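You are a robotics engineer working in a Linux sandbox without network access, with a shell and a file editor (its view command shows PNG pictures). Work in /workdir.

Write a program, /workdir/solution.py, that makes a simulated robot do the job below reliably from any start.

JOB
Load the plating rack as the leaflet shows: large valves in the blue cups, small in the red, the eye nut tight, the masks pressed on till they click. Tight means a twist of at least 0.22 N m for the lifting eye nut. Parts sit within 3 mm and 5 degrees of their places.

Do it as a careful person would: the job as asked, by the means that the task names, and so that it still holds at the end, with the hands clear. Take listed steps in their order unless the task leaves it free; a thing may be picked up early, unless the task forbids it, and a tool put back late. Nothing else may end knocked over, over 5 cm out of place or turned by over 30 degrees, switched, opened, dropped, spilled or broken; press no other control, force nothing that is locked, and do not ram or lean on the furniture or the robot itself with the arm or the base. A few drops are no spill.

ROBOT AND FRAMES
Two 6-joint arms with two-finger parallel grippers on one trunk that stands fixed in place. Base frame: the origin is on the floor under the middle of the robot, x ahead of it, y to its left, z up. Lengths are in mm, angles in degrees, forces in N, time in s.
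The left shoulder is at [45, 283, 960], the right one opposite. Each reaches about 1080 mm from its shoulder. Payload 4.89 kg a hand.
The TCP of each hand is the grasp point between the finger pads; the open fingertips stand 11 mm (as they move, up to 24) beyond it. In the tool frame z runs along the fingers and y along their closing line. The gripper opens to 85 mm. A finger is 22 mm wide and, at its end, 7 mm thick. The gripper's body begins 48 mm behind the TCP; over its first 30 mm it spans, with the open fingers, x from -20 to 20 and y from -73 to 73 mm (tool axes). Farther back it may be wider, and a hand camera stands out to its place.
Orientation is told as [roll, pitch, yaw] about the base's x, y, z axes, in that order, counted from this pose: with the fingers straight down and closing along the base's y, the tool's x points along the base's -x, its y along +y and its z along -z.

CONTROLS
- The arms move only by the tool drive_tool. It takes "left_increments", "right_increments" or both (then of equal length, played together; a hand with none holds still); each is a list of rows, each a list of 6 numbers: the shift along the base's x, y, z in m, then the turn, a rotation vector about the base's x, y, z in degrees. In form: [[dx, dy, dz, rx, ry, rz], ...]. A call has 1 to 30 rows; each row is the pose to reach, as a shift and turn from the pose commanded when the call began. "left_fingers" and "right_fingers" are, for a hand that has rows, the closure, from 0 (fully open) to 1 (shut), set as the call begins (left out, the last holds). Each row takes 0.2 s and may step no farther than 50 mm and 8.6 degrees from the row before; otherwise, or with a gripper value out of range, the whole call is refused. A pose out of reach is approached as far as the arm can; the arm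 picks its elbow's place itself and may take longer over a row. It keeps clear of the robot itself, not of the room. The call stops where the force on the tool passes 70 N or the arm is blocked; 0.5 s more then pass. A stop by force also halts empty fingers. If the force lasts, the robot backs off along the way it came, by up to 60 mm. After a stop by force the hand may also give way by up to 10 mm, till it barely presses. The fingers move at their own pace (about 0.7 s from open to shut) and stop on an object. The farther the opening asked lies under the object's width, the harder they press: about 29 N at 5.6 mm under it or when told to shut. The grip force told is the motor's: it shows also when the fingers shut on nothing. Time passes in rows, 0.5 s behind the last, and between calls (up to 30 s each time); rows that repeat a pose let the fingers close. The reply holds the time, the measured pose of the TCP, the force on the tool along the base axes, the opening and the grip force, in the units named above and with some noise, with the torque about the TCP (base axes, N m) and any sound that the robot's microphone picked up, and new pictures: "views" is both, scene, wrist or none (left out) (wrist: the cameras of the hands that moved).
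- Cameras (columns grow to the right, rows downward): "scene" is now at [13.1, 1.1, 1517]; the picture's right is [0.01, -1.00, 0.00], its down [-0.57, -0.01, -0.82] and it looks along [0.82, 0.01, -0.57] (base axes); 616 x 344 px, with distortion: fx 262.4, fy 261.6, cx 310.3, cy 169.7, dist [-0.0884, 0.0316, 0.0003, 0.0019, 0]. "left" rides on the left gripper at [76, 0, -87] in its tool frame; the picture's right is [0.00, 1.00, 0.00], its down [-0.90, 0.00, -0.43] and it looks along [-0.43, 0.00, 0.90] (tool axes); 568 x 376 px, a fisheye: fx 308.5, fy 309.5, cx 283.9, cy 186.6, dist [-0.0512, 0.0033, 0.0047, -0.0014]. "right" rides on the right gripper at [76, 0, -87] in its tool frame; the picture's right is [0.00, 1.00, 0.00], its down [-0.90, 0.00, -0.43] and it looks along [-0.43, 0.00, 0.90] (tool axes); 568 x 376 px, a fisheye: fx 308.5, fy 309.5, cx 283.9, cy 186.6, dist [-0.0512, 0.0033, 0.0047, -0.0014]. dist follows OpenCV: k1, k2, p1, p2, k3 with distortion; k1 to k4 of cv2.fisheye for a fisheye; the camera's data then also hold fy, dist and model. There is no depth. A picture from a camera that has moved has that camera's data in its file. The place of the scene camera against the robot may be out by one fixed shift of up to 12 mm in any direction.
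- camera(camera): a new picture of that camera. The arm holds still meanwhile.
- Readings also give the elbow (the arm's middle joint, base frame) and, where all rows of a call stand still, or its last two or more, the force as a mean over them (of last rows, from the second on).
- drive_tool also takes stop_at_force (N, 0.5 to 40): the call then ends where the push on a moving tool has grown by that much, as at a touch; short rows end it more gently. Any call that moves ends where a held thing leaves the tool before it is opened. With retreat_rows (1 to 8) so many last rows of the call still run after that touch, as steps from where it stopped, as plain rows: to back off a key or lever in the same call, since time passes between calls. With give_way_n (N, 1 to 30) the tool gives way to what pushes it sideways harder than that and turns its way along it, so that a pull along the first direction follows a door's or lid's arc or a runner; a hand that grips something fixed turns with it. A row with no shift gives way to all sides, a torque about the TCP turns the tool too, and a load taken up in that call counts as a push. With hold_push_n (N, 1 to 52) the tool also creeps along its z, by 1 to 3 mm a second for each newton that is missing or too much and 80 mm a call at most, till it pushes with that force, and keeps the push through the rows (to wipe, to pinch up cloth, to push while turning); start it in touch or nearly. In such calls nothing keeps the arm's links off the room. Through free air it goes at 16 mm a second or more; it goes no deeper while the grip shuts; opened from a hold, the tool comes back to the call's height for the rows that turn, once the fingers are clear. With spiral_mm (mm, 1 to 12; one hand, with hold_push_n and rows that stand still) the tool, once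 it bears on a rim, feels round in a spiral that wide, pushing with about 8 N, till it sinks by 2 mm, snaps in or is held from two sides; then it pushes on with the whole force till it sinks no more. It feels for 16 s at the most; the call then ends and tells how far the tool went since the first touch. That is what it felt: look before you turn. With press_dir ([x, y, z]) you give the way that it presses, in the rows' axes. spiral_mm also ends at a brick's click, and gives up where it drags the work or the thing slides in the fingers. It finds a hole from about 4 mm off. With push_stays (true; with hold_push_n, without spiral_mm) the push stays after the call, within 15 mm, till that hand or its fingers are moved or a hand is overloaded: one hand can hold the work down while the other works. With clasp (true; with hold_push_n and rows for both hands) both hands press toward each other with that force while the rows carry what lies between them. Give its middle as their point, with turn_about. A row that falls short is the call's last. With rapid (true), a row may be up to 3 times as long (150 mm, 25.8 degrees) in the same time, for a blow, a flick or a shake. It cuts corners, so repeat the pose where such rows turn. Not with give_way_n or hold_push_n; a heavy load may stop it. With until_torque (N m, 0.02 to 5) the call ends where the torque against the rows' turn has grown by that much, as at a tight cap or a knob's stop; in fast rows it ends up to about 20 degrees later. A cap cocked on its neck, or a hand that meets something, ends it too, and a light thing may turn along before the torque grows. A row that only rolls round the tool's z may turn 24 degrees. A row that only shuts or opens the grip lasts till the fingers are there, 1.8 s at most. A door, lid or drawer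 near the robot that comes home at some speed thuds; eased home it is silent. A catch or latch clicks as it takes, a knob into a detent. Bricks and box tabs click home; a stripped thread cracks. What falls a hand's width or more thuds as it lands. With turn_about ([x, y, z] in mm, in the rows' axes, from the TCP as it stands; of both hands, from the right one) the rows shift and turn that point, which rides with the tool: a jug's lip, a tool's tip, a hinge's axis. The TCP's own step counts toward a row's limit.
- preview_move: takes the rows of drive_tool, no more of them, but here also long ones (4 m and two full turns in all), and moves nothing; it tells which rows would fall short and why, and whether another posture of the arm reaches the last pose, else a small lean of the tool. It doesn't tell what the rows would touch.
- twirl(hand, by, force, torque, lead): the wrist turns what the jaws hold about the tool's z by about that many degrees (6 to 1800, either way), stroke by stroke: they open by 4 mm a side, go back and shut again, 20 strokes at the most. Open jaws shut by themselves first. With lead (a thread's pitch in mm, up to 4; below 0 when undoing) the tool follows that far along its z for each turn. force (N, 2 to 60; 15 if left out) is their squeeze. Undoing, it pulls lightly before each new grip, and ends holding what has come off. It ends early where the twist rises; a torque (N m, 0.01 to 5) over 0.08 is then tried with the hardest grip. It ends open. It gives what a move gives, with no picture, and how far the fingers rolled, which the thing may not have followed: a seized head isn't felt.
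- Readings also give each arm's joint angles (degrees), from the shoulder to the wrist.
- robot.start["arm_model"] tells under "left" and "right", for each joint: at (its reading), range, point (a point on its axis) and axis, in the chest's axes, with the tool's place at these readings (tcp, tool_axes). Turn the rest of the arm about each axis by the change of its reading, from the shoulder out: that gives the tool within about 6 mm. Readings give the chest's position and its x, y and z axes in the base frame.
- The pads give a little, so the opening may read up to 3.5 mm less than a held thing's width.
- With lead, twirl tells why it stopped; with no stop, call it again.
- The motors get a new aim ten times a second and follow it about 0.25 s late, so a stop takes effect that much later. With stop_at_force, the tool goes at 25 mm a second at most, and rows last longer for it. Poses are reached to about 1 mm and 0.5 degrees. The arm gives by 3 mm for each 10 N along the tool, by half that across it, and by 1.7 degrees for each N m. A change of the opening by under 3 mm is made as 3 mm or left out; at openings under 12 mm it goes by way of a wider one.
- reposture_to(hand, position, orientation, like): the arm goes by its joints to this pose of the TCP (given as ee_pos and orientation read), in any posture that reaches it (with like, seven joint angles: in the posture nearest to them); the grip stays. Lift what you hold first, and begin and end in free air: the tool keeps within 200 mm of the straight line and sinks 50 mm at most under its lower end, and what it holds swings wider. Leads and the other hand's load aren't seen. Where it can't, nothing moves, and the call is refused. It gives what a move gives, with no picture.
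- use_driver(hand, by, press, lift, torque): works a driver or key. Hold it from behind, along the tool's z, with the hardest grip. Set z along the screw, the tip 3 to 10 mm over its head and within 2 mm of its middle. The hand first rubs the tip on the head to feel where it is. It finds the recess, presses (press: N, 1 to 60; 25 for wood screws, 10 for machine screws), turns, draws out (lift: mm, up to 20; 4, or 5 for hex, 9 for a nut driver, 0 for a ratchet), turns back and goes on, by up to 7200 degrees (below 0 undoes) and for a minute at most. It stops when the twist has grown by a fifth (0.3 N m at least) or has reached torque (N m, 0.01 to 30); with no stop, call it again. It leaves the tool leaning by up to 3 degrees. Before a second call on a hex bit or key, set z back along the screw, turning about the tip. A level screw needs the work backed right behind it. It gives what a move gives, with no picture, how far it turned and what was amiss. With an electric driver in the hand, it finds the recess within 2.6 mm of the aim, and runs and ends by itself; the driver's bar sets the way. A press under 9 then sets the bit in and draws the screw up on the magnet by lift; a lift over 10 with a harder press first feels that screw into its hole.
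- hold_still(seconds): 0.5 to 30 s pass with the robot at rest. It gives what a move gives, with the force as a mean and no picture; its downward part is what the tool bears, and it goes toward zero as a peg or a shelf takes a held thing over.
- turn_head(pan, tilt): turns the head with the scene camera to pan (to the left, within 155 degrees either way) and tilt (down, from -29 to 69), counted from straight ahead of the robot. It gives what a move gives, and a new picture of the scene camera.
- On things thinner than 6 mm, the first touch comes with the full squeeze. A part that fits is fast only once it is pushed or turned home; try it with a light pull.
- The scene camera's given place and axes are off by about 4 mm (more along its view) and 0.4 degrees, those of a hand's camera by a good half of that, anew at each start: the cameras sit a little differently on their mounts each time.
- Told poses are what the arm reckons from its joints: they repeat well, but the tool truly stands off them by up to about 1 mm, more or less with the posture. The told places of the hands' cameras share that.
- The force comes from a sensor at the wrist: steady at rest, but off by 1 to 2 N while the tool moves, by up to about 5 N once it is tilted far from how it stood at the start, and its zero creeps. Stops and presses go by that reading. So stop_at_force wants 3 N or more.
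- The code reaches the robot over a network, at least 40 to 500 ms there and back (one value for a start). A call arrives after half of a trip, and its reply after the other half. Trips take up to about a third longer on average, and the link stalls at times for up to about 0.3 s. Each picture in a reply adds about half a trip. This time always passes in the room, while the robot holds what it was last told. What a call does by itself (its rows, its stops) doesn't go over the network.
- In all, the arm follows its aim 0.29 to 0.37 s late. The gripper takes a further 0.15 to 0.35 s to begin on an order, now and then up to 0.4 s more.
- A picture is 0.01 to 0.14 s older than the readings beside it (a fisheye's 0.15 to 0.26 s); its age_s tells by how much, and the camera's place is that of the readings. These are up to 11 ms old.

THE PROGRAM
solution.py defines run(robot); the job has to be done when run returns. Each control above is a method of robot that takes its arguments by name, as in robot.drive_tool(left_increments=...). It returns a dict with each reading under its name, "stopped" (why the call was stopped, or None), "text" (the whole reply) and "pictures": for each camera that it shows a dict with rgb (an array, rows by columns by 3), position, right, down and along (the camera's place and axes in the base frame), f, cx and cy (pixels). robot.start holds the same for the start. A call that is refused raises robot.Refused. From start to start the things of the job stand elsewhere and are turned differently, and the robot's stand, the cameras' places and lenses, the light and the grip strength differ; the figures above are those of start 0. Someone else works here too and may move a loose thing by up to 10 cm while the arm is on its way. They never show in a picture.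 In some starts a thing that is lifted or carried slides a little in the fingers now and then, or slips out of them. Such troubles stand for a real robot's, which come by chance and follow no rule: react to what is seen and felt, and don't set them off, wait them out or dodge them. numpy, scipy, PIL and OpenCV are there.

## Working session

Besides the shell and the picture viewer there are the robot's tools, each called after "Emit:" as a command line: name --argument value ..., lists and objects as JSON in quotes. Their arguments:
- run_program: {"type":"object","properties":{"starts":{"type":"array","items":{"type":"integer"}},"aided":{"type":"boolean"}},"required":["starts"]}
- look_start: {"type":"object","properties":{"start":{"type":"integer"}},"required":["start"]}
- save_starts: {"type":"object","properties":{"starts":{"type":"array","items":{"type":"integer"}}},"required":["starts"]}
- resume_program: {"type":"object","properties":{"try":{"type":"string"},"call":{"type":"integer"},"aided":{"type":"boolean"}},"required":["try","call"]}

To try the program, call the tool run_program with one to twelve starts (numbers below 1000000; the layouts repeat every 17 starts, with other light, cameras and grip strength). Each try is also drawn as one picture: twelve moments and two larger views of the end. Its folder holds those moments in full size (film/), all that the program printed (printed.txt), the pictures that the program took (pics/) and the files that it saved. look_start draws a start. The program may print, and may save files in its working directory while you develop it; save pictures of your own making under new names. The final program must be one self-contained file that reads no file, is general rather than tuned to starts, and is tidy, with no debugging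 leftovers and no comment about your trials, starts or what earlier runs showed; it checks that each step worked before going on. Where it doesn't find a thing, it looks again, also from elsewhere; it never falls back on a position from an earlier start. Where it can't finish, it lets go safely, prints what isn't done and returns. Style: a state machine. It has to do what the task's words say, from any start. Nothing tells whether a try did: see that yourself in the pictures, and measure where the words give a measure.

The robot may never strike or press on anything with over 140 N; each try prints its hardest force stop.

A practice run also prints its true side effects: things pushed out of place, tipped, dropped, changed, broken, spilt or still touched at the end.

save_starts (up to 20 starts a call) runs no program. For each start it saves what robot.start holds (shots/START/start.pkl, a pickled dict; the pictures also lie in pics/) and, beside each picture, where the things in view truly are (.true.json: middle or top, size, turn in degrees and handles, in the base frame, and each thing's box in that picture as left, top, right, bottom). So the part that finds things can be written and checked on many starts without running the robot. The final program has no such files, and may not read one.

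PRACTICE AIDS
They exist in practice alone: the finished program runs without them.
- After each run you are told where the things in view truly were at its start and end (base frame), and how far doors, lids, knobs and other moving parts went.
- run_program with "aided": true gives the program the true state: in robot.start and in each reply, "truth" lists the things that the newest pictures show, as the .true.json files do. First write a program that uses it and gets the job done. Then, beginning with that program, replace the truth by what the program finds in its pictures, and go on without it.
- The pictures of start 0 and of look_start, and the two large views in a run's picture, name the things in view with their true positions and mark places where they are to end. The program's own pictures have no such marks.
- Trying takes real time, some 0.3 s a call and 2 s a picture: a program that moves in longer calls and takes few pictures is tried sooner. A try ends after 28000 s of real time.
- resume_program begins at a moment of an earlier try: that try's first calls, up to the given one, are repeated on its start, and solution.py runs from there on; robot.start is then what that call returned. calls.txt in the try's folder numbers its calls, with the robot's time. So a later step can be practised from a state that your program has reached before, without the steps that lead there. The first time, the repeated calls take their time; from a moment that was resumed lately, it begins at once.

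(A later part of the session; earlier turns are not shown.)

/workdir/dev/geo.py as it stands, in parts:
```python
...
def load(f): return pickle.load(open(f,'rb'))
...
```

Emit:
run_program --starts '[200,201,202,203,204,205,206,207,208,209,210,211]' --aided false

```text
start 200: the program ran to its end; ended at 1043 s after 564 calls; force stops 0; side effects: none; picture: runs/027_start200/film.png
truly, at the start (base frame, mm): plating rack foot middle [937.0, 4.0, 798.0], turned -81.0 degrees; unplated intake valve middle [842.0, 346.0, 796.0], turned -106.0 degrees; unplated exhaust valve middle [812.0, 242.0, 796.0], turned -106.0 degrees; unplated intake valve middle [885.0, 277.0, 796.0], turned -106.0 degrees; unplated exhaust valve middle [827.0, 294.0, 796.0], turned -106.0 degrees; unplated intake valve middle [796.0, 191.0, 796.0], turned -106.0 degrees; unplated exhaust valve middle [900.0, 329.0, 796.0], turned -106.0 degrees; unplated intake valve middle [869.0, 225.0, 796.0], turned -106.0 degrees; unplated exhaust valve middle [854.0, 174.0, 796.0], turned -106.0 degrees; spacer sleeve middle [923.0, -337.0, 769.0], turned -87.0 degrees; stem spider middle [988.0, -177.0, 757.0], turned -87.0 degrees; tip mask middle [843.0, -147.0, 759.0], turned -91.0 degrees; tip mask middle [843.0, -198.0, 759.0], turned -74.0 degrees; tip mask middle [835.0, -235.0, 759.0], turned -90.0 degrees; tip mask middle [835.0, -275.0, 759.0], turned -90.0 degrees; tip mask middle [875.0, -155.0, 759.0], turned -90.0 degrees
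truly, at the end (base frame, mm): plating rack foot middle [690.0, 0.0, 798.0], turned -81.0 degrees; unplated intake valve middle [721.0, -51.0, 804.0], turned -121.0 degrees; unplated exhaust valve middle [703.0, 58.0, 804.0], turned -114.0 degrees; unplated intake valve middle [638.0, -31.0, 804.0], turned -118.0 degrees; unplated exhaust valve middle [676.0, -59.0, 804.0], turned -118.0 degrees; unplated intake valve middle [659.0, 51.0, 804.0], turned -109.0 degrees; unplated exhaust valve middle [748.0, -14.0, 804.0], turned -120.0 degrees; unplated intake valve middle [741.0, 31.0, 804.0], turned -113.0 degrees; unplated exhaust valve middle [632.0, 13.0, 804.0], turned -109.0 degrees; spacer sleeve middle [690.0, -1.0, 781.0], turned -73.0 degrees; stem spider middle [690.0, -1.0, 827.0], turned -81.0 degrees; tip mask middle [638.0, -31.0, 851.0], turned -79.0 degrees; tip mask middle [659.0, 51.0, 851.0], turned -152.0 degrees; tip mask middle [741.0, 31.0, 851.0], turned -95.0 degrees; tip mask middle [703.0, 58.0, 851.0], turned -24.0 degrees; tip mask middle [748.0, -14.0, 851.0], turned -121.0 degrees
The eye nut is tightened to 0.39 N m.
A mask has clicked home.
A mask has clicked home.
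A mask has clicked home.
A mask has clicked home.
A mask has clicked home.
A mask has clicked home.
A mask has clicked home.
A mask has clicked home.
The rack is loaded.

start 201: the program ran to its end; ended at 1397 s after 757 calls; force stops 0; side effects: none; picture: runs/027_start201/film.png
truly, at the start (base frame, mm): plating rack foot middle [862.0, -1.0, 798.0], turned -89.0 degrees; unplated intake valve middle [814.0, 334.0, 796.0], turned -104.0 degrees; unplated exhaust valve middle [788.0, 229.0, 796.0], turned -104.0 degrees; unplated intake valve middle [859.0, 267.0, 796.0], turned -104.0 degrees; unplated exhaust valve middle [801.0, 281.0, 796.0], turned -104.0 degrees; unplated intake valve middle [775.0, 177.0, 796.0], turned -104.0 degrees; unplated exhaust valve middle [872.0, 319.0, 796.0], turned -104.0 degrees; unplated intake valve middle [846.0, 215.0, 796.0], turned -104.0 degrees; unplated exhaust valve middle [833.0, 162.0, 796.0], turned -104.0 degrees; spacer sleeve middle [985.0, -304.0, 769.0], turned -88.0 degrees; stem spider middle [977.0, -187.0, 757.0], turned -84.0 degrees; tip mask middle [837.0, -145.0, 759.0], turned -82.0 degrees; tip mask middle [843.0, -187.0, 759.0], turned -82.0 degrees; tip mask middle [846.0, -234.0, 759.0], turned -90.0 degrees; tip mask middle [835.0, -275.0, 759.0], turned -90.0 degrees; tip mask middle [866.0, -152.0, 759.0], turned -91.0 degrees
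truly, at the end (base frame, mm): plating rack foot middle [694.0, 2.0, 798.0], turned -90.0 degrees; unplated intake valve middle [717.0, -53.0, 804.0], turned -120.0 degrees; unplated exhaust valve middle [716.0, 57.0, 804.0], turned -110.0 degrees; unplated intake valve middle [671.0, 57.0, 804.0], turned -113.0 degrees; unplated exhaust valve middle [671.0, -54.0, 804.0], turned -114.0 degrees; unplated intake valve middle [750.0, 25.0, 804.0], turned -105.0 degrees; unplated exhaust valve middle [749.0, -21.0, 804.0], turned -171.0 degrees; unplated intake valve middle [639.0, -21.0, 804.0], turned -110.0 degrees; unplated exhaust valve middle [639.0, 25.0, 804.0], turned -105.0 degrees; spacer sleeve middle [694.0, 2.0, 781.0], turned -76.0 degrees; stem spider middle [694.0, 1.0, 827.0], turned -90.0 degrees; tip mask middle [717.0, -53.0, 851.0], turned -169.0 degrees; tip mask middle [671.0, -54.0, 851.0], turned -32.0 degrees; tip mask middle [750.0, 25.0, 851.0], turned -81.0 degrees; tip mask middle [639.0, 25.0, 851.0], turned -120.0 degrees; tip mask middle [639.0, -21.0, 851.0], turned -87.0 degrees
PLACE: the part has slipped out of the fingers
The eye nut is tightened to 0.43 N m.
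A mask has clicked home.
A mask has clicked home.
A mask has clicked home.
A mask has clicked home.
A mask has clicked home.
A mask has clicked home.
A mask has clicked home.
A mask has clicked home.
The rack is loaded.

start 202: the program ran to its end; ended at 1151 s after 580 calls; force stops 0; side effects: none; picture: runs/027_start202/film.png
truly, at the start (base frame, mm): plating rack foot middle [921.0, 10.0, 798.0], turned -84.0 degrees; unplated intake valve middle [882.0, 350.0, 796.0], turned -118.0 degrees; unplated exhaust valve middle [831.0, 254.0, 796.0], turned -118.0 degrees; unplated intake valve middle [909.0, 274.0, 796.0], turned -118.0 degrees; unplated exhaust valve middle [856.0, 302.0, 796.0], turned -118.0 degrees; unplated intake valve middle [805.0, 207.0, 796.0], turned -118.0 degrees; unplated exhaust valve middle [935.0, 321.0, 796.0], turned -118.0 degrees; unplated intake valve middle [884.0, 226.0, 796.0], turned -118.0 degrees; unplated exhaust valve middle [858.0, 179.0, 796.0], turned -118.0 degrees; spacer sleeve middle [939.0, -342.0, 769.0], turned -88.0 degrees; stem spider middle [978.0, -188.0, 757.0], turned -82.0 degrees; tip mask middle [835.0, -155.0, 759.0], turned -90.0 degrees; tip mask middle [835.0, -195.0, 759.0], turned -90.0 degrees; tip mask middle [832.0, -224.0, 759.0], turned -91.0 degrees; tip mask middle [824.0, -274.0, 759.0], turned -95.0 degrees; tip mask middle [875.0, -155.0, 759.0], turned -90.0 degrees
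truly, at the end (base frame, mm): plating rack foot middle [686.0, -1.0, 798.0], turned -84.0 degrees; unplated intake valve middle [714.0, -54.0, 804.0], turned -132.0 degrees; unplated exhaust valve middle [629.0, 16.0, 804.0], turned -126.0 degrees; unplated intake valve middle [657.0, 51.0, 804.0], turned -129.0 degrees; unplated exhaust valve middle [669.0, -59.0, 804.0], turned -130.0 degrees; unplated intake valve middle [738.0, 28.0, 804.0], turned -123.0 degrees; unplated exhaust valve middle [744.0, -18.0, 804.0], turned -131.0 degrees; unplated intake valve middle [633.0, -30.0, 804.0], turned -125.0 degrees; unplated exhaust valve middle [703.0, 56.0, 804.0], turned -121.0 degrees; spacer sleeve middle [686.0, -2.0, 781.0], turned -73.0 degrees; stem spider middle [686.0, -1.0, 827.0], turned -84.0 degrees; tip mask middle [633.0, -30.0, 851.0], turned -80.0 degrees; tip mask middle [657.0, 51.0, 851.0], turned 146.0 degrees; tip mask middle [629.0, 16.0, 851.0], turned -119.0 degrees; tip mask middle [703.0, 56.0, 851.0], turned -32.0 degrees; tip mask middle [744.0, -18.0, 851.0], turned -124.0 degrees
The eye nut is tightened to 0.36 N m.
A mask has clicked home.
A mask has clicked home.
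A mask has clicked home.
A mask has clicked home.
A mask has clicked home.
A mask has clicked home.
A mask has clicked home.
A mask has clicked home.
The rack is loaded.

start 203: the program ran to its end; ended at 1051 s after 594 calls; force stops 0; side effects: none; picture: runs/027_start203/film.png
truly, at the start (base frame, mm): plating rack foot middle [863.0, 6.0, 798.0], turned -81.0 degrees; unplated intake valve middle [905.0, 346.0, 796.0], turned -120.0 degrees; unplated exhaust valve middle [851.0, 253.0, 796.0], turned -120.0 degrees; unplated intake valve middle [930.0, 270.0, 796.0], turned -120.0 degrees; unplated exhaust valve middle [878.0, 299.0, 796.0], turned -120.0 degrees; unplated intake valve middle [825.0, 206.0, 796.0], turned -120.0 degrees; unplated exhaust valve middle [957.0, 316.0, 796.0], turned -120.0 degrees; unplated intake valve middle [903.0, 223.0, 796.0], turned -120.0 degrees; unplated exhaust valve middle [877.0, 176.0, 796.0], turned -120.0 degrees; spacer sleeve middle [915.0, -333.0, 769.0], turned -121.0 degrees; stem spider middle [990.0, -182.0, 757.0], turned -81.0 degrees; tip mask middle [844.0, -152.0, 759.0], turned -88.0 degrees; tip mask middle [835.0, -195.0, 759.0], turned -90.0 degrees; tip mask middle [836.0, -246.0, 759.0], turned -89.0 degrees; tip mask middle [844.0, -281.0, 759.0], turned -98.0 degrees; tip mask middle [883.0, -148.0, 759.0], turned -99.0 degrees
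truly, at the end (base frame, mm): plating rack foot middle [692.0, 1.0, 798.0], turned -80.0 degrees; unplated intake valve middle [724.0, -50.0, 804.0], turned -134.0 degrees; unplated exhaust valve middle [679.0, -58.0, 804.0], turned -128.0 degrees; unplated intake valve middle [642.0, -31.0, 804.0], turned -130.0 degrees; unplated exhaust valve middle [706.0, 59.0, 804.0], turned -131.0 degrees; unplated intake valve middle [743.0, 33.0, 804.0], turned -125.0 degrees; unplated exhaust valve middle [750.0, -13.0, 804.0], turned -133.0 degrees; unplated intake valve middle [660.0, 52.0, 804.0], turned -126.0 degrees; unplated exhaust valve middle [634.0, 14.0, 804.0], turned -123.0 degrees; spacer sleeve middle [693.0, 0.0, 781.0], turned -107.0 degrees; stem spider middle [692.0, 0.0, 827.0], turned -81.0 degrees; tip mask middle [642.0, -31.0, 851.0], turned -71.0 degrees; tip mask middle [743.0, 33.0, 851.0], turned -74.0 degrees; tip mask middle [660.0, 52.0, 851.0], turned -152.0 degrees; tip mask middle [706.0, 59.0, 851.0], turned -21.0 degrees; tip mask middle [750.0, -13.0, 851.0], turned -129.0 degrees
The eye nut is tightened to 0.35 N m.
A mask has clicked home.
A mask has clicked home.
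A mask has clicked home.
A mask has clicked home.
A mask has clicked home.
A mask has clicked home.
A mask has clicked home.
A mask has clicked home.
The rack is loaded.

start 204: the program ran to its end; ended at 875 s after 506 calls; force stops 3, the hardest at 70 N; side effects: pl eye is still touched; picture: runs/027_start204/film.png
truly, at the start (base frame, mm): plating rack foot middle [861.0, 9.0, 798.0], turned -91.0 degrees; unplated intake valve middle [851.0, 328.0, 796.0], turned -62.0 degrees; unplated exhaust valve middle [903.0, 233.0, 796.0], turned -62.0 degrees; unplated intake valve middle [930.0, 309.0, 796.0], turned -62.0 degrees; unplated exhaust valve middle [877.0, 281.0, 796.0], turned -62.0 degrees; unplated intake valve middle [929.0, 186.0, 796.0], turned -62.0 degrees; unplated exhaust valve middle [904.0, 357.0, 796.0], turned -62.0 degrees; unplated intake valve middle [956.0, 262.0, 796.0], turned -62.0 degrees; unplated exhaust valve middle [981.0, 214.0, 796.0], turned -62.0 degrees; spacer sleeve middle [935.0, -350.0, 769.0], turned -72.0 degrees; stem spider middle [967.0, -179.0, 757.0], turned -88.0 degrees; tip mask middle [835.0, -155.0, 759.0], turned -90.0 degrees; tip mask middle [844.0, -204.0, 759.0], turned -98.0 degrees; tip mask middle [845.0, -242.0, 759.0], turned -121.0 degrees; tip mask middle [833.0, -286.0, 759.0], turned -92.0 degrees; tip mask middle [877.0, -144.0, 759.0], turned -95.0 degrees
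truly, at the end (base frame, mm): plating rack foot middle [672.0, -280.0, 798.0], turned -11.0 degrees; unplated intake valve middle [731.0, -268.0, 804.0], turned 7.0 degrees; unplated exhaust valve middle [639.0, -329.0, 804.0], turned 11.0 degrees; unplated intake valve middle [683.0, -338.0, 804.0], turned 8.0 degrees; unplated exhaust valve middle [623.0, -246.0, 804.0], turned 10.0 degrees; unplated intake valve middle [661.0, -221.0, 804.0], turned 17.0 degrees; unplated exhaust valve middle [705.0, -230.0, 804.0], turned 5.0 degrees; unplated intake valve middle [614.0, -291.0, 804.0], turned 10.0 degrees; unplated exhaust valve middle [721.0, -313.0, 804.0], turned 13.0 degrees; spacer sleeve middle [672.0, -280.0, 781.0], turned 25.0 degrees; stem spider middle [672.0, -280.0, 827.0], turned -11.0 degrees; tip mask middle [835.0, -155.0, 759.0], turned -90.0 degrees; tip mask middle [844.0, -204.0, 759.0], turned -98.0 degrees; tip mask middle [845.0, -242.0, 759.0], turned -121.0 degrees; tip mask middle [833.0, -286.0, 759.0], turned -92.0 degrees; tip mask middle [877.0, -144.0, 759.0], turned -95.0 degrees
PICK: no eye nut is to be seen within reach
PLACE: the eye nut's thread has not caught
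RECOVER: stopped in row 5 (right hand): the force on the tool passed its limit at 70 N (the readings are from after the stop); the commanded pose is now the measured one
RECOVER: the arm fell short of its aim
RECOVER: the arm fell short of its aim
RECOVER: the arm fell short of its aim
RECOVER: the arm fell short of its aim
RECOVER: the arm fell short of its aim
RECOVER: the arm fell short of its aim
RECOVER: stopped in row 3 (right hand): the force on the tool passed its limit at 70 N (the readings are from after the stop); the commanded pose is now the measured one
RECOVER: the arm fell short of its aim
RECOVER: the arm fell short of its aim
RECOVER: the arm fell short of its aim
RECOVER: the arm fell short of its aim
RECOVER: the arm fell short of its aim
RECOVER: the arm fell short of its aim
RECOVER: stopped in row 3 (right hand): the force on the tool passed its limit at 70 N (the readings are from after the stop); the commanded pose is now the measured one
RECOVER: the arm fell short of its aim
RECOVER: the arm fell short of its aim
FINISH: the arm fell short of its aim
FINISH: the arm fell short of its aim
FINISH: the arm fell short of its aim
FINISH: the arm fell short of its aim
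FINISH: the arm fell short of its aim
FINISH: the arm fell short of its aim
FINISH: the arm fell short of its aim
FINISH: the arm fell short of its aim
FINISH: the arm fell short of its aim
FINISH: the arm fell short of its aim
FINISH: the arm fell short of its aim
Not done: eye nut, mask, mask, mask, mask, mask, mask, mask, mask.

start 205: the program ran to its end; ended at 1346 s after 709 calls; force stops 0; side effects: none; picture: runs/027_start205/film.png
truly, at the start (base frame, mm): plating rack foot middle [863.0, 8.0, 798.0], turned -86.0 degrees; unplated intake valve middle [825.0, 320.0, 796.0], turned -91.0 degrees; unplated exhaust valve middle [824.0, 212.0, 796.0], turned -91.0 degrees; unplated intake valve middle [884.0, 265.0, 796.0], turned -91.0 degrees; unplated exhaust valve middle [824.0, 266.0, 796.0], turned -91.0 degrees; unplated intake valve middle [823.0, 158.0, 796.0], turned -91.0 degrees; unplated exhaust valve middle [885.0, 319.0, 796.0], turned -91.0 degrees; unplated intake valve middle [884.0, 211.0, 796.0], turned -91.0 degrees; unplated exhaust valve middle [883.0, 157.0, 796.0], turned -91.0 degrees; spacer sleeve middle [950.0, -315.0, 769.0], turned -107.0 degrees; stem spider middle [990.0, -185.0, 757.0], turned -80.0 degrees; tip mask middle [835.0, -155.0, 759.0], turned -90.0 degrees; tip mask middle [835.0, -195.0, 759.0], turned -90.0 degrees; tip mask middle [825.0, -229.0, 759.0], turned -86.0 degrees; tip mask middle [825.0, -276.0, 759.0], turned -96.0 degrees; tip mask middle [882.0, -160.0, 759.0], turned -96.0 degrees
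truly, at the end (base frame, mm): plating rack foot middle [690.0, 1.0, 798.0], turned -88.0 degrees; unplated intake valve middle [715.0, -53.0, 804.0], turned -103.0 degrees; unplated exhaust valve middle [711.0, 57.0, 804.0], turned -96.0 degrees; unplated intake valve middle [665.0, 55.0, 804.0], turned -99.0 degrees; unplated exhaust valve middle [634.0, 22.0, 804.0], turned -97.0 degrees; unplated intake valve middle [745.0, 26.0, 804.0], turned -92.0 degrees; unplated exhaust valve middle [747.0, -20.0, 804.0], turned -156.0 degrees; unplated intake valve middle [636.0, -24.0, 804.0], turned -96.0 degrees; unplated exhaust valve middle [670.0, -55.0, 804.0], turned -95.0 degrees; spacer sleeve middle [690.0, 1.0, 781.0], turned -93.0 degrees; stem spider middle [690.0, 1.0, 827.0], turned -88.0 degrees; tip mask middle [745.0, 26.0, 851.0], turned -84.0 degrees; tip mask middle [634.0, 22.0, 851.0], turned -141.0 degrees; tip mask middle [636.0, -24.0, 851.0], turned -76.0 degrees; tip mask middle [665.0, 55.0, 851.0], turned -171.0 degrees; tip mask middle [715.0, -53.0, 851.0], turned -179.0 degrees
CALIBRATE: the looks at the foot do not agree
PLACE: the small valve does not go into its seat
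The eye nut is tightened to 0.36 N m.
A mask has clicked home.
A mask has clicked home.
A mask has clicked home.
A mask has clicked home.
A mask has clicked home.
A mask has clicked home.
A mask has clicked home.
A mask has clicked home.
The rack is loaded.

start 206: the program ran to its end; ended at 1150 s after 581 calls; force stops 0; side effects: none; picture: runs/027_start206/film.png
truly, at the start (base frame, mm): plating rack foot middle [921.0, 12.0, 798.0], turned -84.0 degrees; unplated intake valve middle [839.0, 360.0, 796.0], turned -111.0 degrees; unplated exhaust valve middle [800.0, 260.0, 796.0], turned -111.0 degrees; unplated intake valve middle [876.0, 288.0, 796.0], turned -111.0 degrees; unplated exhaust valve middle [820.0, 310.0, 796.0], turned -111.0 degrees; unplated intake valve middle [781.0, 209.0, 796.0], turned -111.0 degrees; unplated exhaust valve middle [895.0, 338.0, 796.0], turned -111.0 degrees; unplated intake valve middle [856.0, 238.0, 796.0], turned -111.0 degrees; unplated exhaust valve middle [836.0, 187.0, 796.0], turned -111.0 degrees; spacer sleeve middle [833.0, -343.0, 769.0], turned -65.0 degrees; stem spider middle [999.0, -185.0, 757.0], turned -81.0 degrees; tip mask middle [835.0, -155.0, 759.0], turned -90.0 degrees; tip mask middle [826.0, -189.0, 759.0], turned -92.0 degrees; tip mask middle [825.0, -234.0, 759.0], turned -88.0 degrees; tip mask middle [835.0, -275.0, 759.0], turned -90.0 degrees; tip mask middle [873.0, -145.0, 759.0], turned -77.0 degrees
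truly, at the end (base frame, mm): plating rack foot middle [686.0, -2.0, 798.0], turned -85.0 degrees; unplated intake valve middle [714.0, -55.0, 804.0], turned -127.0 degrees; unplated exhaust valve middle [704.0, 56.0, 804.0], turned -120.0 degrees; unplated intake valve middle [633.0, -30.0, 804.0], turned -122.0 degrees; unplated exhaust valve middle [743.0, -20.0, 804.0], turned -123.0 degrees; unplated intake valve middle [739.0, 26.0, 804.0], turned -116.0 degrees; unplated exhaust valve middle [668.0, -59.0, 804.0], turned -126.0 degrees; unplated intake valve middle [658.0, 51.0, 804.0], turned -119.0 degrees; unplated exhaust valve middle [629.0, 16.0, 804.0], turned -116.0 degrees; spacer sleeve middle [686.0, -2.0, 781.0], turned -51.0 degrees; stem spider middle [686.0, -2.0, 827.0], turned -85.0 degrees; tip mask middle [704.0, 56.0, 851.0], turned -50.0 degrees; tip mask middle [658.0, 51.0, 851.0], turned -170.0 degrees; tip mask middle [633.0, -30.0, 851.0], turned -72.0 degrees; tip mask middle [743.0, -20.0, 851.0], turned -118.0 degrees; tip mask middle [668.0, -59.0, 851.0], turned -24.0 degrees
The eye nut is tightened to 0.34 N m.
A mask has clicked home.
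A mask has clicked home.
A mask has clicked home.
A mask has clicked home.
A mask has clicked home.
A mask has clicked home.
A mask has clicked home.
A mask has clicked home.
The rack is loaded.

start 207: the program ran to its end; ended at 1053 s after 579 calls; force stops 0; side effects: none; picture: runs/027_start207/film.png
truly, at the start (base frame, mm): plating rack foot middle [900.0, 0.0, 798.0], turned -84.0 degrees; unplated intake valve middle [882.0, 364.0, 796.0], turned -120.0 degrees; unplated exhaust valve middle [828.0, 271.0, 796.0], turned -120.0 degrees; unplated intake valve middle [907.0, 288.0, 796.0], turned -120.0 degrees; unplated exhaust valve middle [855.0, 318.0, 796.0], turned -120.0 degrees; unplated intake valve middle [801.0, 224.0, 796.0], turned -120.0 degrees; unplated exhaust valve middle [934.0, 334.0, 796.0], turned -120.0 degrees; unplated intake valve middle [880.0, 241.0, 796.0], turned -120.0 degrees; unplated exhaust valve middle [853.0, 194.0, 796.0], turned -120.0 degrees; spacer sleeve middle [847.0, -341.0, 769.0], turned -103.0 degrees; stem spider middle [980.0, -190.0, 757.0], turned -92.0 degrees; tip mask middle [826.0, -155.0, 759.0], turned -86.0 degrees; tip mask middle [842.0, -185.0, 759.0], turned -91.0 degrees; tip mask middle [841.0, -214.0, 759.0], turned -88.0 degrees; tip mask middle [844.0, -273.0, 759.0], turned -96.0 degrees; tip mask middle [881.0, -143.0, 759.0], turned -86.0 degrees
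truly, at the end (base frame, mm): plating rack foot middle [690.0, 0.0, 798.0], turned -83.0 degrees; unplated intake valve middle [720.0, -53.0, 804.0], turned -136.0 degrees; unplated exhaust valve middle [633.0, 16.0, 804.0], turned -129.0 degrees; unplated intake valve middle [661.0, 53.0, 804.0], turned -130.0 degrees; unplated exhaust valve middle [674.0, -57.0, 804.0], turned -132.0 degrees; unplated intake valve middle [743.0, 30.0, 804.0], turned -125.0 degrees; unplated exhaust valve middle [748.0, -16.0, 804.0], turned -134.0 degrees; unplated intake valve middle [638.0, -29.0, 804.0], turned -128.0 degrees; unplated exhaust valve middle [707.0, 57.0, 804.0], turned -124.0 degrees; spacer sleeve middle [691.0, 0.0, 781.0], turned -89.0 degrees; stem spider middle [690.0, 0.0, 827.0], turned -83.0 degrees; tip mask middle [743.0, 30.0, 851.0], turned -29.0 degrees; tip mask middle [633.0, 16.0, 851.0], turned -123.0 degrees; tip mask middle [707.0, 57.0, 851.0], turned 47.0 degrees; tip mask middle [674.0, -57.0, 851.0], turned -33.0 degrees; tip mask middle [748.0, -16.0, 851.0], turned -120.0 degrees
The eye nut is tightened to 0.36 N m.
A mask has clicked home.
A mask has clicked home.
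A mask has clicked home.
A mask has clicked home.
A mask has clicked home.
A mask has clicked home.
A mask has clicked home.
A mask has clicked home.
The rack is loaded.

start 208: the program ran to its end; ended at 1732 s after 911 calls; force stops 0; side effects: none; picture: runs/027_start208/film.png
truly, at the start (base frame, mm): plating rack foot middle [918.0, 0.0, 798.0], turned -88.0 degrees; unplated intake valve middle [856.0, 366.0, 796.0], turned -87.0 degrees; unplated exhaust valve middle [862.0, 259.0, 796.0], turned -87.0 degrees; unplated intake valve middle [919.0, 316.0, 796.0], turned -87.0 degrees; unplated exhaust valve middle [859.0, 312.0, 796.0], turned -87.0 degrees; unplated intake valve middle [865.0, 205.0, 796.0], turned -87.0 degrees; unplated exhaust valve middle [916.0, 370.0, 796.0], turned -87.0 degrees; unplated intake valve middle [922.0, 262.0, 796.0], turned -87.0 degrees; unplated exhaust valve middle [925.0, 208.0, 796.0], turned -87.0 degrees; spacer sleeve middle [876.0, -333.0, 769.0], turned -78.0 degrees; stem spider middle [993.0, -192.0, 757.0], turned -85.0 degrees; tip mask middle [842.0, -143.0, 759.0], turned -92.0 degrees; tip mask middle [839.0, -183.0, 759.0], turned -82.0 degrees; tip mask middle [828.0, -221.0, 759.0], turned -94.0 degrees; tip mask middle [828.0, -281.0, 759.0], turned -81.0 degrees; tip mask middle [875.0, -155.0, 759.0], turned -90.0 degrees
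truly, at the end (base frame, mm): plating rack foot middle [694.0, 2.0, 798.0], turned -89.0 degrees; unplated intake valve middle [718.0, -53.0, 804.0], turned -102.0 degrees; unplated exhaust valve middle [672.0, -54.0, 804.0], turned -95.0 degrees; unplated intake valve middle [670.0, 56.0, 804.0], turned -100.0 degrees; unplated exhaust valve middle [750.0, -20.0, 804.0], turned -99.0 degrees; unplated intake valve middle [748.0, 26.0, 804.0], turned -92.0 degrees; unplated exhaust valve middle [638.0, 23.0, 804.0], turned -102.0 degrees; unplated intake valve middle [639.0, -23.0, 804.0], turned 132.0 degrees; unplated exhaust valve middle [715.0, 58.0, 804.0], turned -93.0 degrees; spacer sleeve middle [694.0, 1.0, 781.0], turned -64.0 degrees; stem spider middle [694.0, 1.0, 827.0], turned -89.0 degrees; tip mask middle [670.0, 56.0, 851.0], turned -177.0 degrees; tip mask middle [715.0, 58.0, 851.0], turned -34.0 degrees; tip mask middle [748.0, 26.0, 851.0], turned -84.0 degrees; tip mask middle [638.0, 23.0, 851.0], turned -112.0 degrees; tip mask middle [672.0, -54.0, 851.0], turned -39.0 degrees
PLACE: the part has slipped out of the fingers
PLACE: the part has slipped out of the fingers
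PLACE: the part has slipped out of the fingers
STAND_UP: the fingers missed the small valve
STAND_UP: the fingers missed the large valve
PLACE: the part has slipped out of the fingers
The eye nut is tightened to 0.37 N m.
A mask has clicked home.
A mask has clicked home.
A mask has clicked home.
A mask has clicked home.
A mask has clicked home.
A mask has clicked home.
A mask has clicked home.
A mask has clicked home.
The rack is loaded.

start 209: the program ran to its end; ended at 1240 s after 585 calls; force stops 0; side effects: none; picture: runs/027_start209/film.png
truly, at the start (base frame, mm): plating rack foot middle [924.0, -1.0, 798.0], turned -85.0 degrees; unplated intake valve middle [794.0, 322.0, 796.0], turned -90.0 degrees; unplated exhaust valve middle [794.0, 214.0, 796.0], turned -90.0 degrees; unplated intake valve middle [854.0, 268.0, 796.0], turned -90.0 degrees; unplated exhaust valve middle [794.0, 268.0, 796.0], turned -90.0 degrees; unplated intake valve middle [794.0, 160.0, 796.0], turned -90.0 degrees; unplated exhaust valve middle [854.0, 322.0, 796.0], turned -90.0 degrees; unplated intake valve middle [854.0, 214.0, 796.0], turned -90.0 degrees; unplated exhaust valve middle [854.0, 160.0, 796.0], turned -90.0 degrees; spacer sleeve middle [1028.0, -304.0, 769.0], turned -102.0 degrees; stem spider middle [991.0, -185.0, 757.0], turned -80.0 degrees; tip mask middle [828.0, -144.0, 759.0], turned -93.0 degrees; tip mask middle [847.0, -179.0, 759.0], turned -92.0 degrees; tip mask middle [832.0, -246.0, 759.0], turned -95.0 degrees; tip mask middle [834.0, -275.0, 759.0], turned -84.0 degrees; tip mask middle [884.0, -146.0, 759.0], turned -96.0 degrees
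truly, at the end (base frame, mm): plating rack foot middle [688.0, 0.0, 798.0], turned -85.0 degrees; unplated intake valve middle [716.0, -53.0, 804.0], turned -101.0 degrees; unplated exhaust valve middle [670.0, -58.0, 804.0], turned -94.0 degrees; unplated intake valve middle [635.0, -27.0, 804.0], turned -99.0 degrees; unplated exhaust valve middle [632.0, 19.0, 804.0], turned -98.0 degrees; unplated intake valve middle [742.0, 27.0, 804.0], turned -89.0 degrees; unplated exhaust valve middle [745.0, -19.0, 804.0], turned -101.0 degrees; unplated intake valve middle [661.0, 54.0, 804.0], turned -96.0 degrees; unplated exhaust valve middle [707.0, 57.0, 804.0], turned -91.0 degrees; spacer sleeve middle [689.0, 0.0, 781.0], turned -102.0 degrees; stem spider middle [689.0, 0.0, 827.0], turned -86.0 degrees; tip mask middle [716.0, -53.0, 851.0], turned 170.0 degrees; tip mask middle [632.0, 19.0, 851.0], turned -113.0 degrees; tip mask middle [742.0, 27.0, 851.0], turned -144.0 degrees; tip mask middle [661.0, 54.0, 851.0], turned -158.0 degrees; tip mask middle [745.0, -19.0, 851.0], turned -132.0 degrees
The eye nut is tightened to 0.36 N m.
A mask has clicked home.
A mask has clicked home.
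A mask has clicked home.
A mask has clicked home.
A mask has clicked home.
A mask has clicked home.
A mask has clicked home.
A mask has clicked home.
The rack is loaded.

start 210: the program ran to its end; ended at 998 s after 563 calls; force stops 0; side effects: none; picture: runs/027_start210/film.png
truly, at the start (base frame, mm): plating rack foot middle [913.0, -1.0, 798.0], turned -92.0 degrees; unplated intake valve middle [816.0, 347.0, 796.0], turned -73.0 degrees; unplated exhaust valve middle [847.0, 243.0, 796.0], turned -73.0 degrees; unplated intake valve middle [889.0, 312.0, 796.0], turned -73.0 degrees; unplated exhaust valve middle [831.0, 295.0, 796.0], turned -73.0 degrees; unplated intake valve middle [862.0, 191.0, 796.0], turned -73.0 degrees; unplated exhaust valve middle [873.0, 364.0, 796.0], turned -73.0 degrees; unplated intake valve middle [904.0, 260.0, 796.0], turned -73.0 degrees; unplated exhaust valve middle [920.0, 209.0, 796.0], turned -73.0 degrees; spacer sleeve middle [983.0, -337.0, 769.0], turned -100.0 degrees; stem spider middle [965.0, -197.0, 757.0], turned -89.0 degrees; tip mask middle [835.0, -144.0, 759.0], turned -88.0 degrees; tip mask middle [835.0, -195.0, 759.0], turned -90.0 degrees; tip mask middle [829.0, -227.0, 759.0], turned -89.0 degrees; tip mask middle [835.0, -275.0, 759.0], turned -90.0 degrees; tip mask middle [872.0, -145.0, 759.0], turned -90.0 degrees
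truly, at the end (base frame, mm): plating rack foot middle [689.0, 0.0, 798.0], turned -97.0 degrees; unplated intake valve middle [705.0, -58.0, 804.0], turned -89.0 degrees; unplated exhaust valve middle [719.0, 52.0, 804.0], turned -81.0 degrees; unplated intake valve middle [631.0, -15.0, 804.0], turned -87.0 degrees; unplated exhaust valve middle [659.0, -53.0, 804.0], turned -85.0 degrees; unplated intake valve middle [673.0, 58.0, 804.0], turned -77.0 degrees; unplated exhaust valve middle [741.0, -30.0, 804.0], turned -90.0 degrees; unplated intake valve middle [747.0, 15.0, 804.0], turned -83.0 degrees; unplated exhaust valve middle [638.0, 30.0, 804.0], turned -79.0 degrees; spacer sleeve middle [689.0, 0.0, 781.0], turned -85.0 degrees; stem spider middle [689.0, -1.0, 827.0], turned -98.0 degrees; tip mask middle [673.0, 58.0, 851.0], turned -3.0 degrees; tip mask middle [719.0, 52.0, 851.0], turned -77.0 degrees; tip mask middle [631.0, -15.0, 851.0], turned -88.0 degrees; tip mask middle [747.0, 15.0, 851.0], turned -85.0 degrees; tip mask middle [659.0, -53.0, 851.0], turned -49.0 degrees
The eye nut is tightened to 0.41 N m.
A mask has clicked home.
A mask has clicked home.
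A mask has clicked home.
A mask has clicked home.
A mask has clicked home.
A mask has clicked home.
A mask has clicked home.
A mask has clicked home.
The rack is loaded.

start 211: the program ran to its end; ended at 1057 s after 594 calls; force stops 0; side effects: none; picture: runs/027_start211/film.png
truly, at the start (base frame, mm): plating rack foot middle [897.0, 3.0, 798.0], turned -97.0 degrees; unplated intake valve middle [813.0, 347.0, 796.0], turned -91.0 degrees; unplated exhaust valve middle [811.0, 239.0, 796.0], turned -91.0 degrees; unplated intake valve middle [872.0, 292.0, 796.0], turned -91.0 degrees; unplated exhaust valve middle [812.0, 293.0, 796.0], turned -91.0 degrees; unplated intake valve middle [810.0, 185.0, 796.0], turned -91.0 degrees; unplated exhaust valve middle [873.0, 346.0, 796.0], turned -91.0 degrees; unplated intake valve middle [871.0, 238.0, 796.0], turned -91.0 degrees; unplated exhaust valve middle [870.0, 184.0, 796.0], turned -91.0 degrees; spacer sleeve middle [913.0, -323.0, 769.0], turned -93.0 degrees; stem spider middle [987.0, -190.0, 757.0], turned -83.0 degrees; tip mask middle [835.0, -155.0, 759.0], turned -90.0 degrees; tip mask middle [845.0, -196.0, 759.0], turned -95.0 degrees; tip mask middle [831.0, -246.0, 759.0], turned -93.0 degrees; tip mask middle [831.0, -283.0, 759.0], turned -83.0 degrees; tip mask middle [884.0, -145.0, 759.0], turned -93.0 degrees
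truly, at the end (base frame, mm): plating rack foot middle [692.0, 2.0, 798.0], turned -97.0 degrees; unplated intake valve middle [708.0, -55.0, 804.0], turned -105.0 degrees; unplated exhaust valve middle [641.0, 32.0, 804.0], turned -98.0 degrees; unplated intake valve middle [635.0, -13.0, 804.0], turned -102.0 degrees; unplated exhaust valve middle [722.0, 54.0, 804.0], turned -101.0 degrees; unplated intake valve middle [750.0, 18.0, 804.0], turned -94.0 degrees; unplated exhaust valve middle [744.0, -27.0, 804.0], turned -105.0 degrees; unplated intake valve middle [677.0, 60.0, 804.0], turned -99.0 degrees; unplated exhaust valve middle [663.0, -50.0, 804.0], turned -95.0 degrees; spacer sleeve middle [693.0, 2.0, 781.0], turned -80.0 degrees; stem spider middle [693.0, 2.0, 827.0], turned -98.0 degrees; tip mask middle [750.0, 18.0, 851.0], turned -93.0 degrees; tip mask middle [663.0, -50.0, 851.0], turned -53.0 degrees; tip mask middle [677.0, 60.0, 851.0], turned 164.0 degrees; tip mask middle [641.0, 32.0, 851.0], turned -121.0 degrees; tip mask middle [744.0, -27.0, 851.0], turned -141.0 degrees
The eye nut is tightened to 0.35 N m.
A mask has clicked home.
A mask has clicked home.
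A mask has clicked home.
A mask has clicked home.
A mask has clicked home.
A mask has clicked home.
A mask has clicked home.
A mask has clicked home.
The rack is loaded.
```

View /workdir/runs/027_start204/film.png

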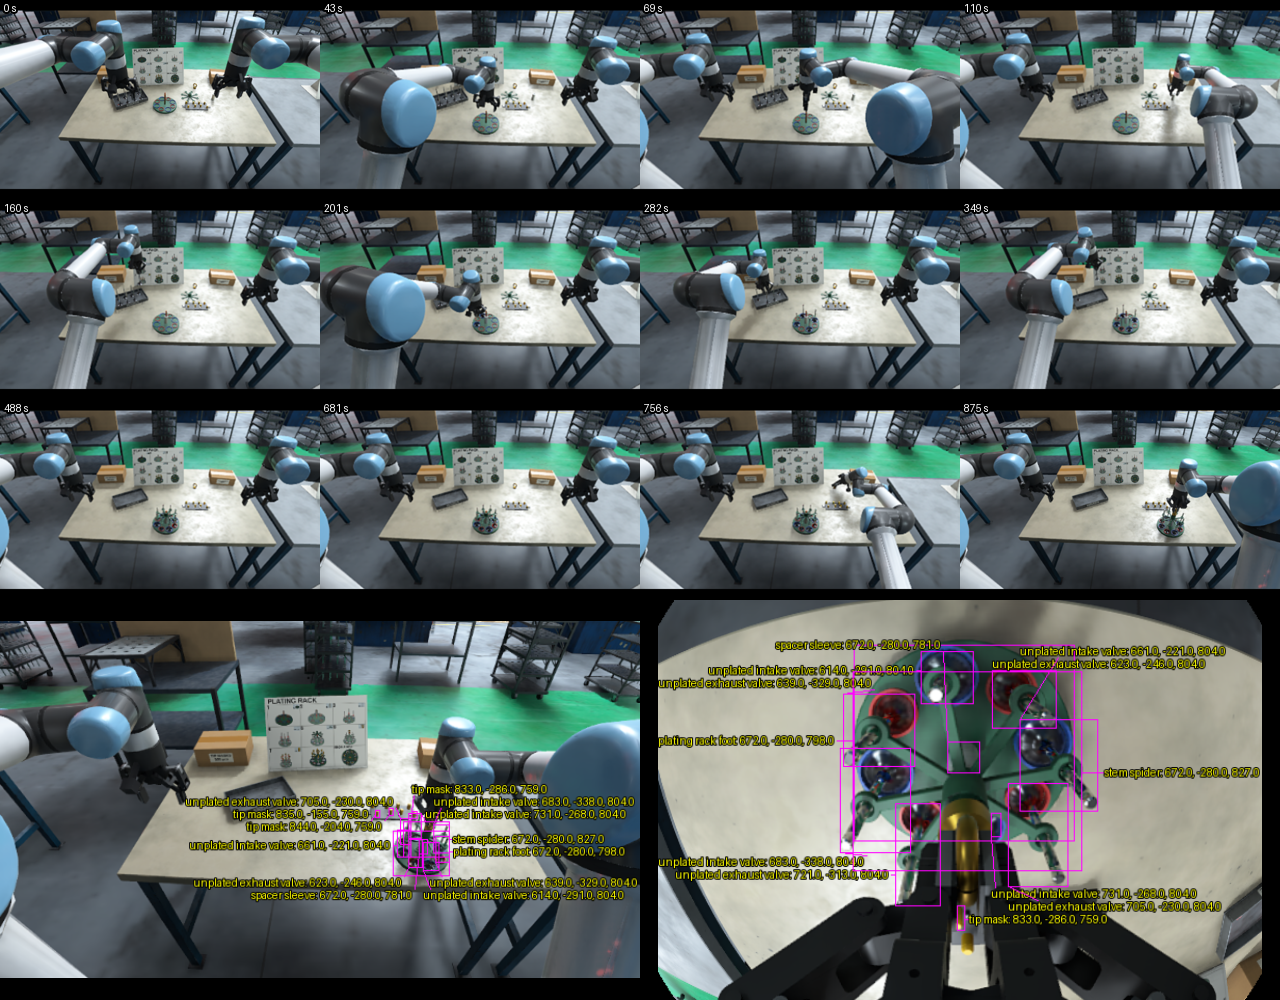

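```bash
cd /workdir; ls runs/027_start204 runs/027_start204/film; ls runs/027_start204/pics | tail -30; tail -130 runs/027_start204/calls.txt | awk '{printf "%s:%s:%s ", $1,$2,substr($4,1,3)}'; echo; cat runs/027_start204/printed.txt | head -5
```

```text
runs/027_start204:
calls.txt
film
film.png
pics
printed.txt
solution.py

runs/027_start204/film:
00_0s.png
01_43s.png
02_69s.png
03_110s.png
04_160s.png
05_201s.png
06_282s.png
07_349s.png
08_488s.png
09_681s.png
10_756s.png
11_875s.png
456_right.json
456_right.png
460_right.json
460_right.png
465_right.json
465_right.png
467_right.json
467_right.png
469_right.json
469_right.png
471_right.json
471_right.png
473_right.json
473_right.png
475_right.json
475_right.png
477_right.json
477_right.png
480_right.json
480_right.png
482_right.json
482_right.png
499_right.json
499_right.png
501_right.json
501_right.png
509_right.json
509_right.png
511_right.json
511_right.png
377:645.2:dri 378:645.3:cam 379:647.2:dri 380:648.6:dri 381:650.4:dri 382:650.5:cam 383:652.4:dri 384:653.6:dri 385:655.5:dri 386:655.5:cam 387:662.8:dri 388:665.0:dri 389:665.0:cam 390:668.6:dri 391:668.6:cam 392:671.4:dri 393:671.4:cam 394:680.8:dri 395:683.0:dri 396:683.1:cam 397:685.9:dri 398:686.0:cam 399:687.9:dri 400:687.9:cam 401:696.9:dri 402:700.2:dri 403:702.1:dri 404:702.1:cam 405:704.0:dri 406:705.4:dri 407:707.2:dri 408:707.2:cam 409:709.1:dri 410:710.4:dri 411:712.2:dri 412:712.3:cam 413:717.1:dri 414:720.6:dri 415:724.1:dri 416:724.1:cam 417:728.1:dri 418:728.1:cam 419:729.6:dri 420:729.7:cam 421:734.6:dri 422:734.6:cam 423:736.1:dri 424:736.1:cam 425:740.8:dri 426:740.8:cam 427:742.3:dri 428:742.4:cam 429:747.6:dri 430:749.4:dri 431:749.5:cam 432:751.9:dri 433:751.9:cam 434:753.6:dri 435:756.1:dri 436:757.5:dri 437:759.2:dri 438:760.7:dri 439:761.9:dri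 440:767.4:dri 441:768.6:dri 442:770.9:dri 443:772.9:dri 444:774.2:dri 445:775.8:dri 446:777.9:dri 447:781.4:dri 448:783.0:dri 449:783.1:cam 450:784.5:dri 451:784.6:cam 452:788.2:dri 453:790.6:dri 454:792.0:dri 455:793.7:dri 456:795.7:dri 457:799.4:dri 458:799.4:cam 459:801.0:dri 460:801.0:cam 461:802.3:dri 462:804.7:dri 463:809.0:dri 464:811.2:dri 465:813.6:dri 466:814.6:dri 467:818.1:dri 468:819.5:dri 469:821.0:dri 470:822.5:dri 471:824.0:dri 472:825.5:dri 473:827.0:dri 474:828.4:dri 475:829.9:dri 476:831.4:dri 477:832.9:dri 478:834.0:dri 479:835.5:dri 480:836.9:dri 481:838.4:dri 482:839.9:dri 483:841.4:dri 484:842.9:dri 485:844.3:dri 486:845.8:dri 487:847.3:dri 488:848.5:dri 489:850.0:dri 490:851.4:dri 491:852.9:dri 492:854.4:dri 493:855.9:dri 494:857.3:dri 495:858.8:dri 496:860.3:dri 497:861.8:dri 498:863.2:dri 499:864.7:dri 500:866.2:dri 501:867.7:dri 502:869.1:dri 503:870.6:dri 504:872.1:dri 505:873.6:dri 506:875.1:dri 
PICK: no eye nut is to be seen within reach
PLACE: the eye nut's thread has not caught
RECOVER: stopped in row 5 (right hand): the force on the tool passed its limit at 70 N (the readings are from after the stop); the commanded pose is now the measured one
RECOVER: the arm fell short of its aim
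RECOVER: the arm fell short of its aim
```

```bash
cd /workdir && ls runs/027_start204/pics/*.png | sed 's/.*\///' | tr '\n' ' '; cat runs/027_start204/pics/511_right.json; echo; python - <<'E'
import glob,json,cv2,numpy as np
fs=sorted(glob.glob('/workdir/runs/027_start204/pics/*.png'))
for f in fs[-60:]:
    j=json.load(open(f[:-4]+'.json')); print(f[-14:], np.round(j['position']), end=' | ')
E
```

```text
000_left.png 000_right.png 000_scene.png 003_right.png 007_right.png 009_right.png 027_left.png 030_left.png 032_left.png 035_left.png 046_right.png 048_right.png 051_right.png 054_right.png 062_right.png 064_right.png 068_right.png 070_right.png 079_right.png 081_right.png 090_right.png 095_left.png 097_left.png 100_left.png 103_left.png 111_left.png 113_left.png 120_left.png 125_left.png 127_left.png 135_left.png 137_left.png 144_left.png 148_left.png 151_left.png 159_left.png 161_left.png 167_left.png 172_left.png 174_left.png 182_left.png 184_left.png 191_left.png 195_left.png 197_left.png 205_left.png 207_left.png 214_left.png 218_left.png 220_left.png 228_left.png 230_left.png 237_left.png 241_left.png 243_left.png 251_left.png 253_left.png 259_left.png 264_left.png 266_left.png 273_left.png 275_left.png 282_left.png 287_right.png 289_right.png 297_right.png 299_right.png 308_right.png 311_right.png 313_right.png 316_left.png 318_left.png 322_right.png 324_right.png 327_left.png 329_left.png 332_right.png 334_right.png 338_left.png 340_left.png 343_right.png 345_right.png 347_right.png 351_left.png 353_left.png 355_left.png 359_right.png 363_right.png 368_right.png 372_right.png 376_right.png 380_right.png 384_right.png 386_right.png 388_right.png 391_left.png 393_left.png 395_left.png 400_right.png 404_right.png 408_right.png 412_right.png 416_right.png 420_right.png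 425_right.png 429_right.png 433_right.png 436_right.png 438_right.png 440_right.png 444_left.png 446_left.png 448_left.png 452_right.png 456_right.png 460_right.png 465_right.png 467_right.png 469_right.png 471_right.png 473_right.png 475_right.png 477_right.png 480_right.png 482_right.png 499_right.png 501_right.png 509_right.png 511_right.png {"position": [712.4, -71.6, 994.4], "right": [-0.9409, -0.3385, 0.0026], "down": [-0.304, 0.8486, 0.433], "along": [-0.1487, 0.4067, -0.9014], "f": 308.5, "cx": 283.9, "cy": 186.6, "fy": 309.5, "dist": [-0.0512, 0.0033, 0.0047, -0.0014], "model": "fisheye", "age_s": 0.213}
/313_right.png [ 734. -209. 1040.] | s/316_left.png [ 735.  319. 1040.] | s/318_left.png [ 735.  209. 1040.] | /322_right.png [ 564. -150. 1062.] | /324_right.png [ 563. -269. 1062.] | s/327_left.png [ 565.  149. 1062.] | s/329_left.png [ 565.  270. 1063.] | /332_right.png [ 704. -470. 1039.] | /334_right.png [ 764. -119. 1039.] | s/338_left.png [ 704.  469. 1040.] | s/340_left.png [ 764.  120. 1039.] | /343_right.png [ 734. -319. 1040.] | /345_right.png [ 734. -209. 1040.] | /347_right.png [ 654. -264. 1040.] | s/351_left.png [ 735.  319. 1040.] | s/353_left.png [ 735.  209. 1040.] | s/355_left.png [ 655.  265. 1040.] | /359_right.png [ 837. -264.  925.] | /363_right.png [ 800. -194.  925.] | /368_right.png [ 788. -246.  925.] | /372_right.png [ 803. -172.  924.] | /376_right.png [ 852. -237.  924.] | /380_right.png [ 855. -182.  924.] | /384_right.png [ 564. -151. 1061.] | /386_right.png [ 564. -270. 1062.] | /388_right.png [ 484. -209. 1062.] | s/391_left.png [ 564.  149. 1062.] | s/393_left.png [ 564.  270. 1062.] | s/395_left.png [ 484.  210. 1063.] | /400_right.png [ 824. -294.  932.] | /404_right.png [ 751. -330.  932.] | /408_right.png [ 803. -344.  933.]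 | /412_right.png [ 793. -229.  922.] | /416_right.png [ 850. -285.  922.] | /420_right.png [ 846. -233.  922.] | /425_right.png [ 840. -192.  932.] | /429_right.png [ 799. -261.  933.] | /433_right.png [ 849. -245.  933.] | /436_right.png [ 703. -469. 1039.] | /438_right.png [ 764. -121. 1039.] | /440_right.png [ 654. -293. 1040.] | s/444_left.png [ 704.  469. 1040.] | s/446_left.png [ 765.  120. 1039.] | s/448_left.png [ 655.  295. 1040.] | /452_right.png [ 917. -300.  860.] | /456_right.png [ 981. -254.  859.] | /460_right.png [ 928. -248.  859.] | /465_right.png [ 535.  -81. 1055.] | /467_right.png [ 738. -343. 1040.] | /469_right.png [ 738. -233. 1040.] | /471_right.png [ 566. -168. 1062.] | /473_right.png [ 567. -289. 1062.] | /475_right.png [ 737. -342. 1040.] | /477_right.png [ 737. -234. 1040.] | /480_right.png [ 969. -350.  866.] | /482_right.png [ 957. -296.  846.] | /499_right.png [ 719. -358.  943.] | /501_right.png [ 674. -354.  923.] | /509_right.png [ 710.  -70. 1009.] | /511_right.png [712. -72. 994.] | 
```

```bash
cd /workdir && cat > dev/m.py <<'E'
import sys,cv2,numpy as np
run=sys.argv[1]; ims=[]
import glob
for n in sys.argv[2].split(','):
    f=glob.glob(f'/workdir/runs/{run}/pics/{int(n):03d}_*.png')[0]
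    im=cv2.imread(f)[::-1,::-1].copy(); cv2.putText(im,f.split('/')[-1],(3,14),0,0.5,(0,255,255),1); ims.append(im)
while len(ims)%3: ims.append(ims[0]*0)
cv2.imwrite('/workdir/pics/a.png',np.vstack([np.hstack(ims[i:i+3]) for i in range(0,len(ims),3)]))
E
python dev/m.py 027_start204 311,313,467,475,480,482,501,509,511
```

```text
(no output)
```

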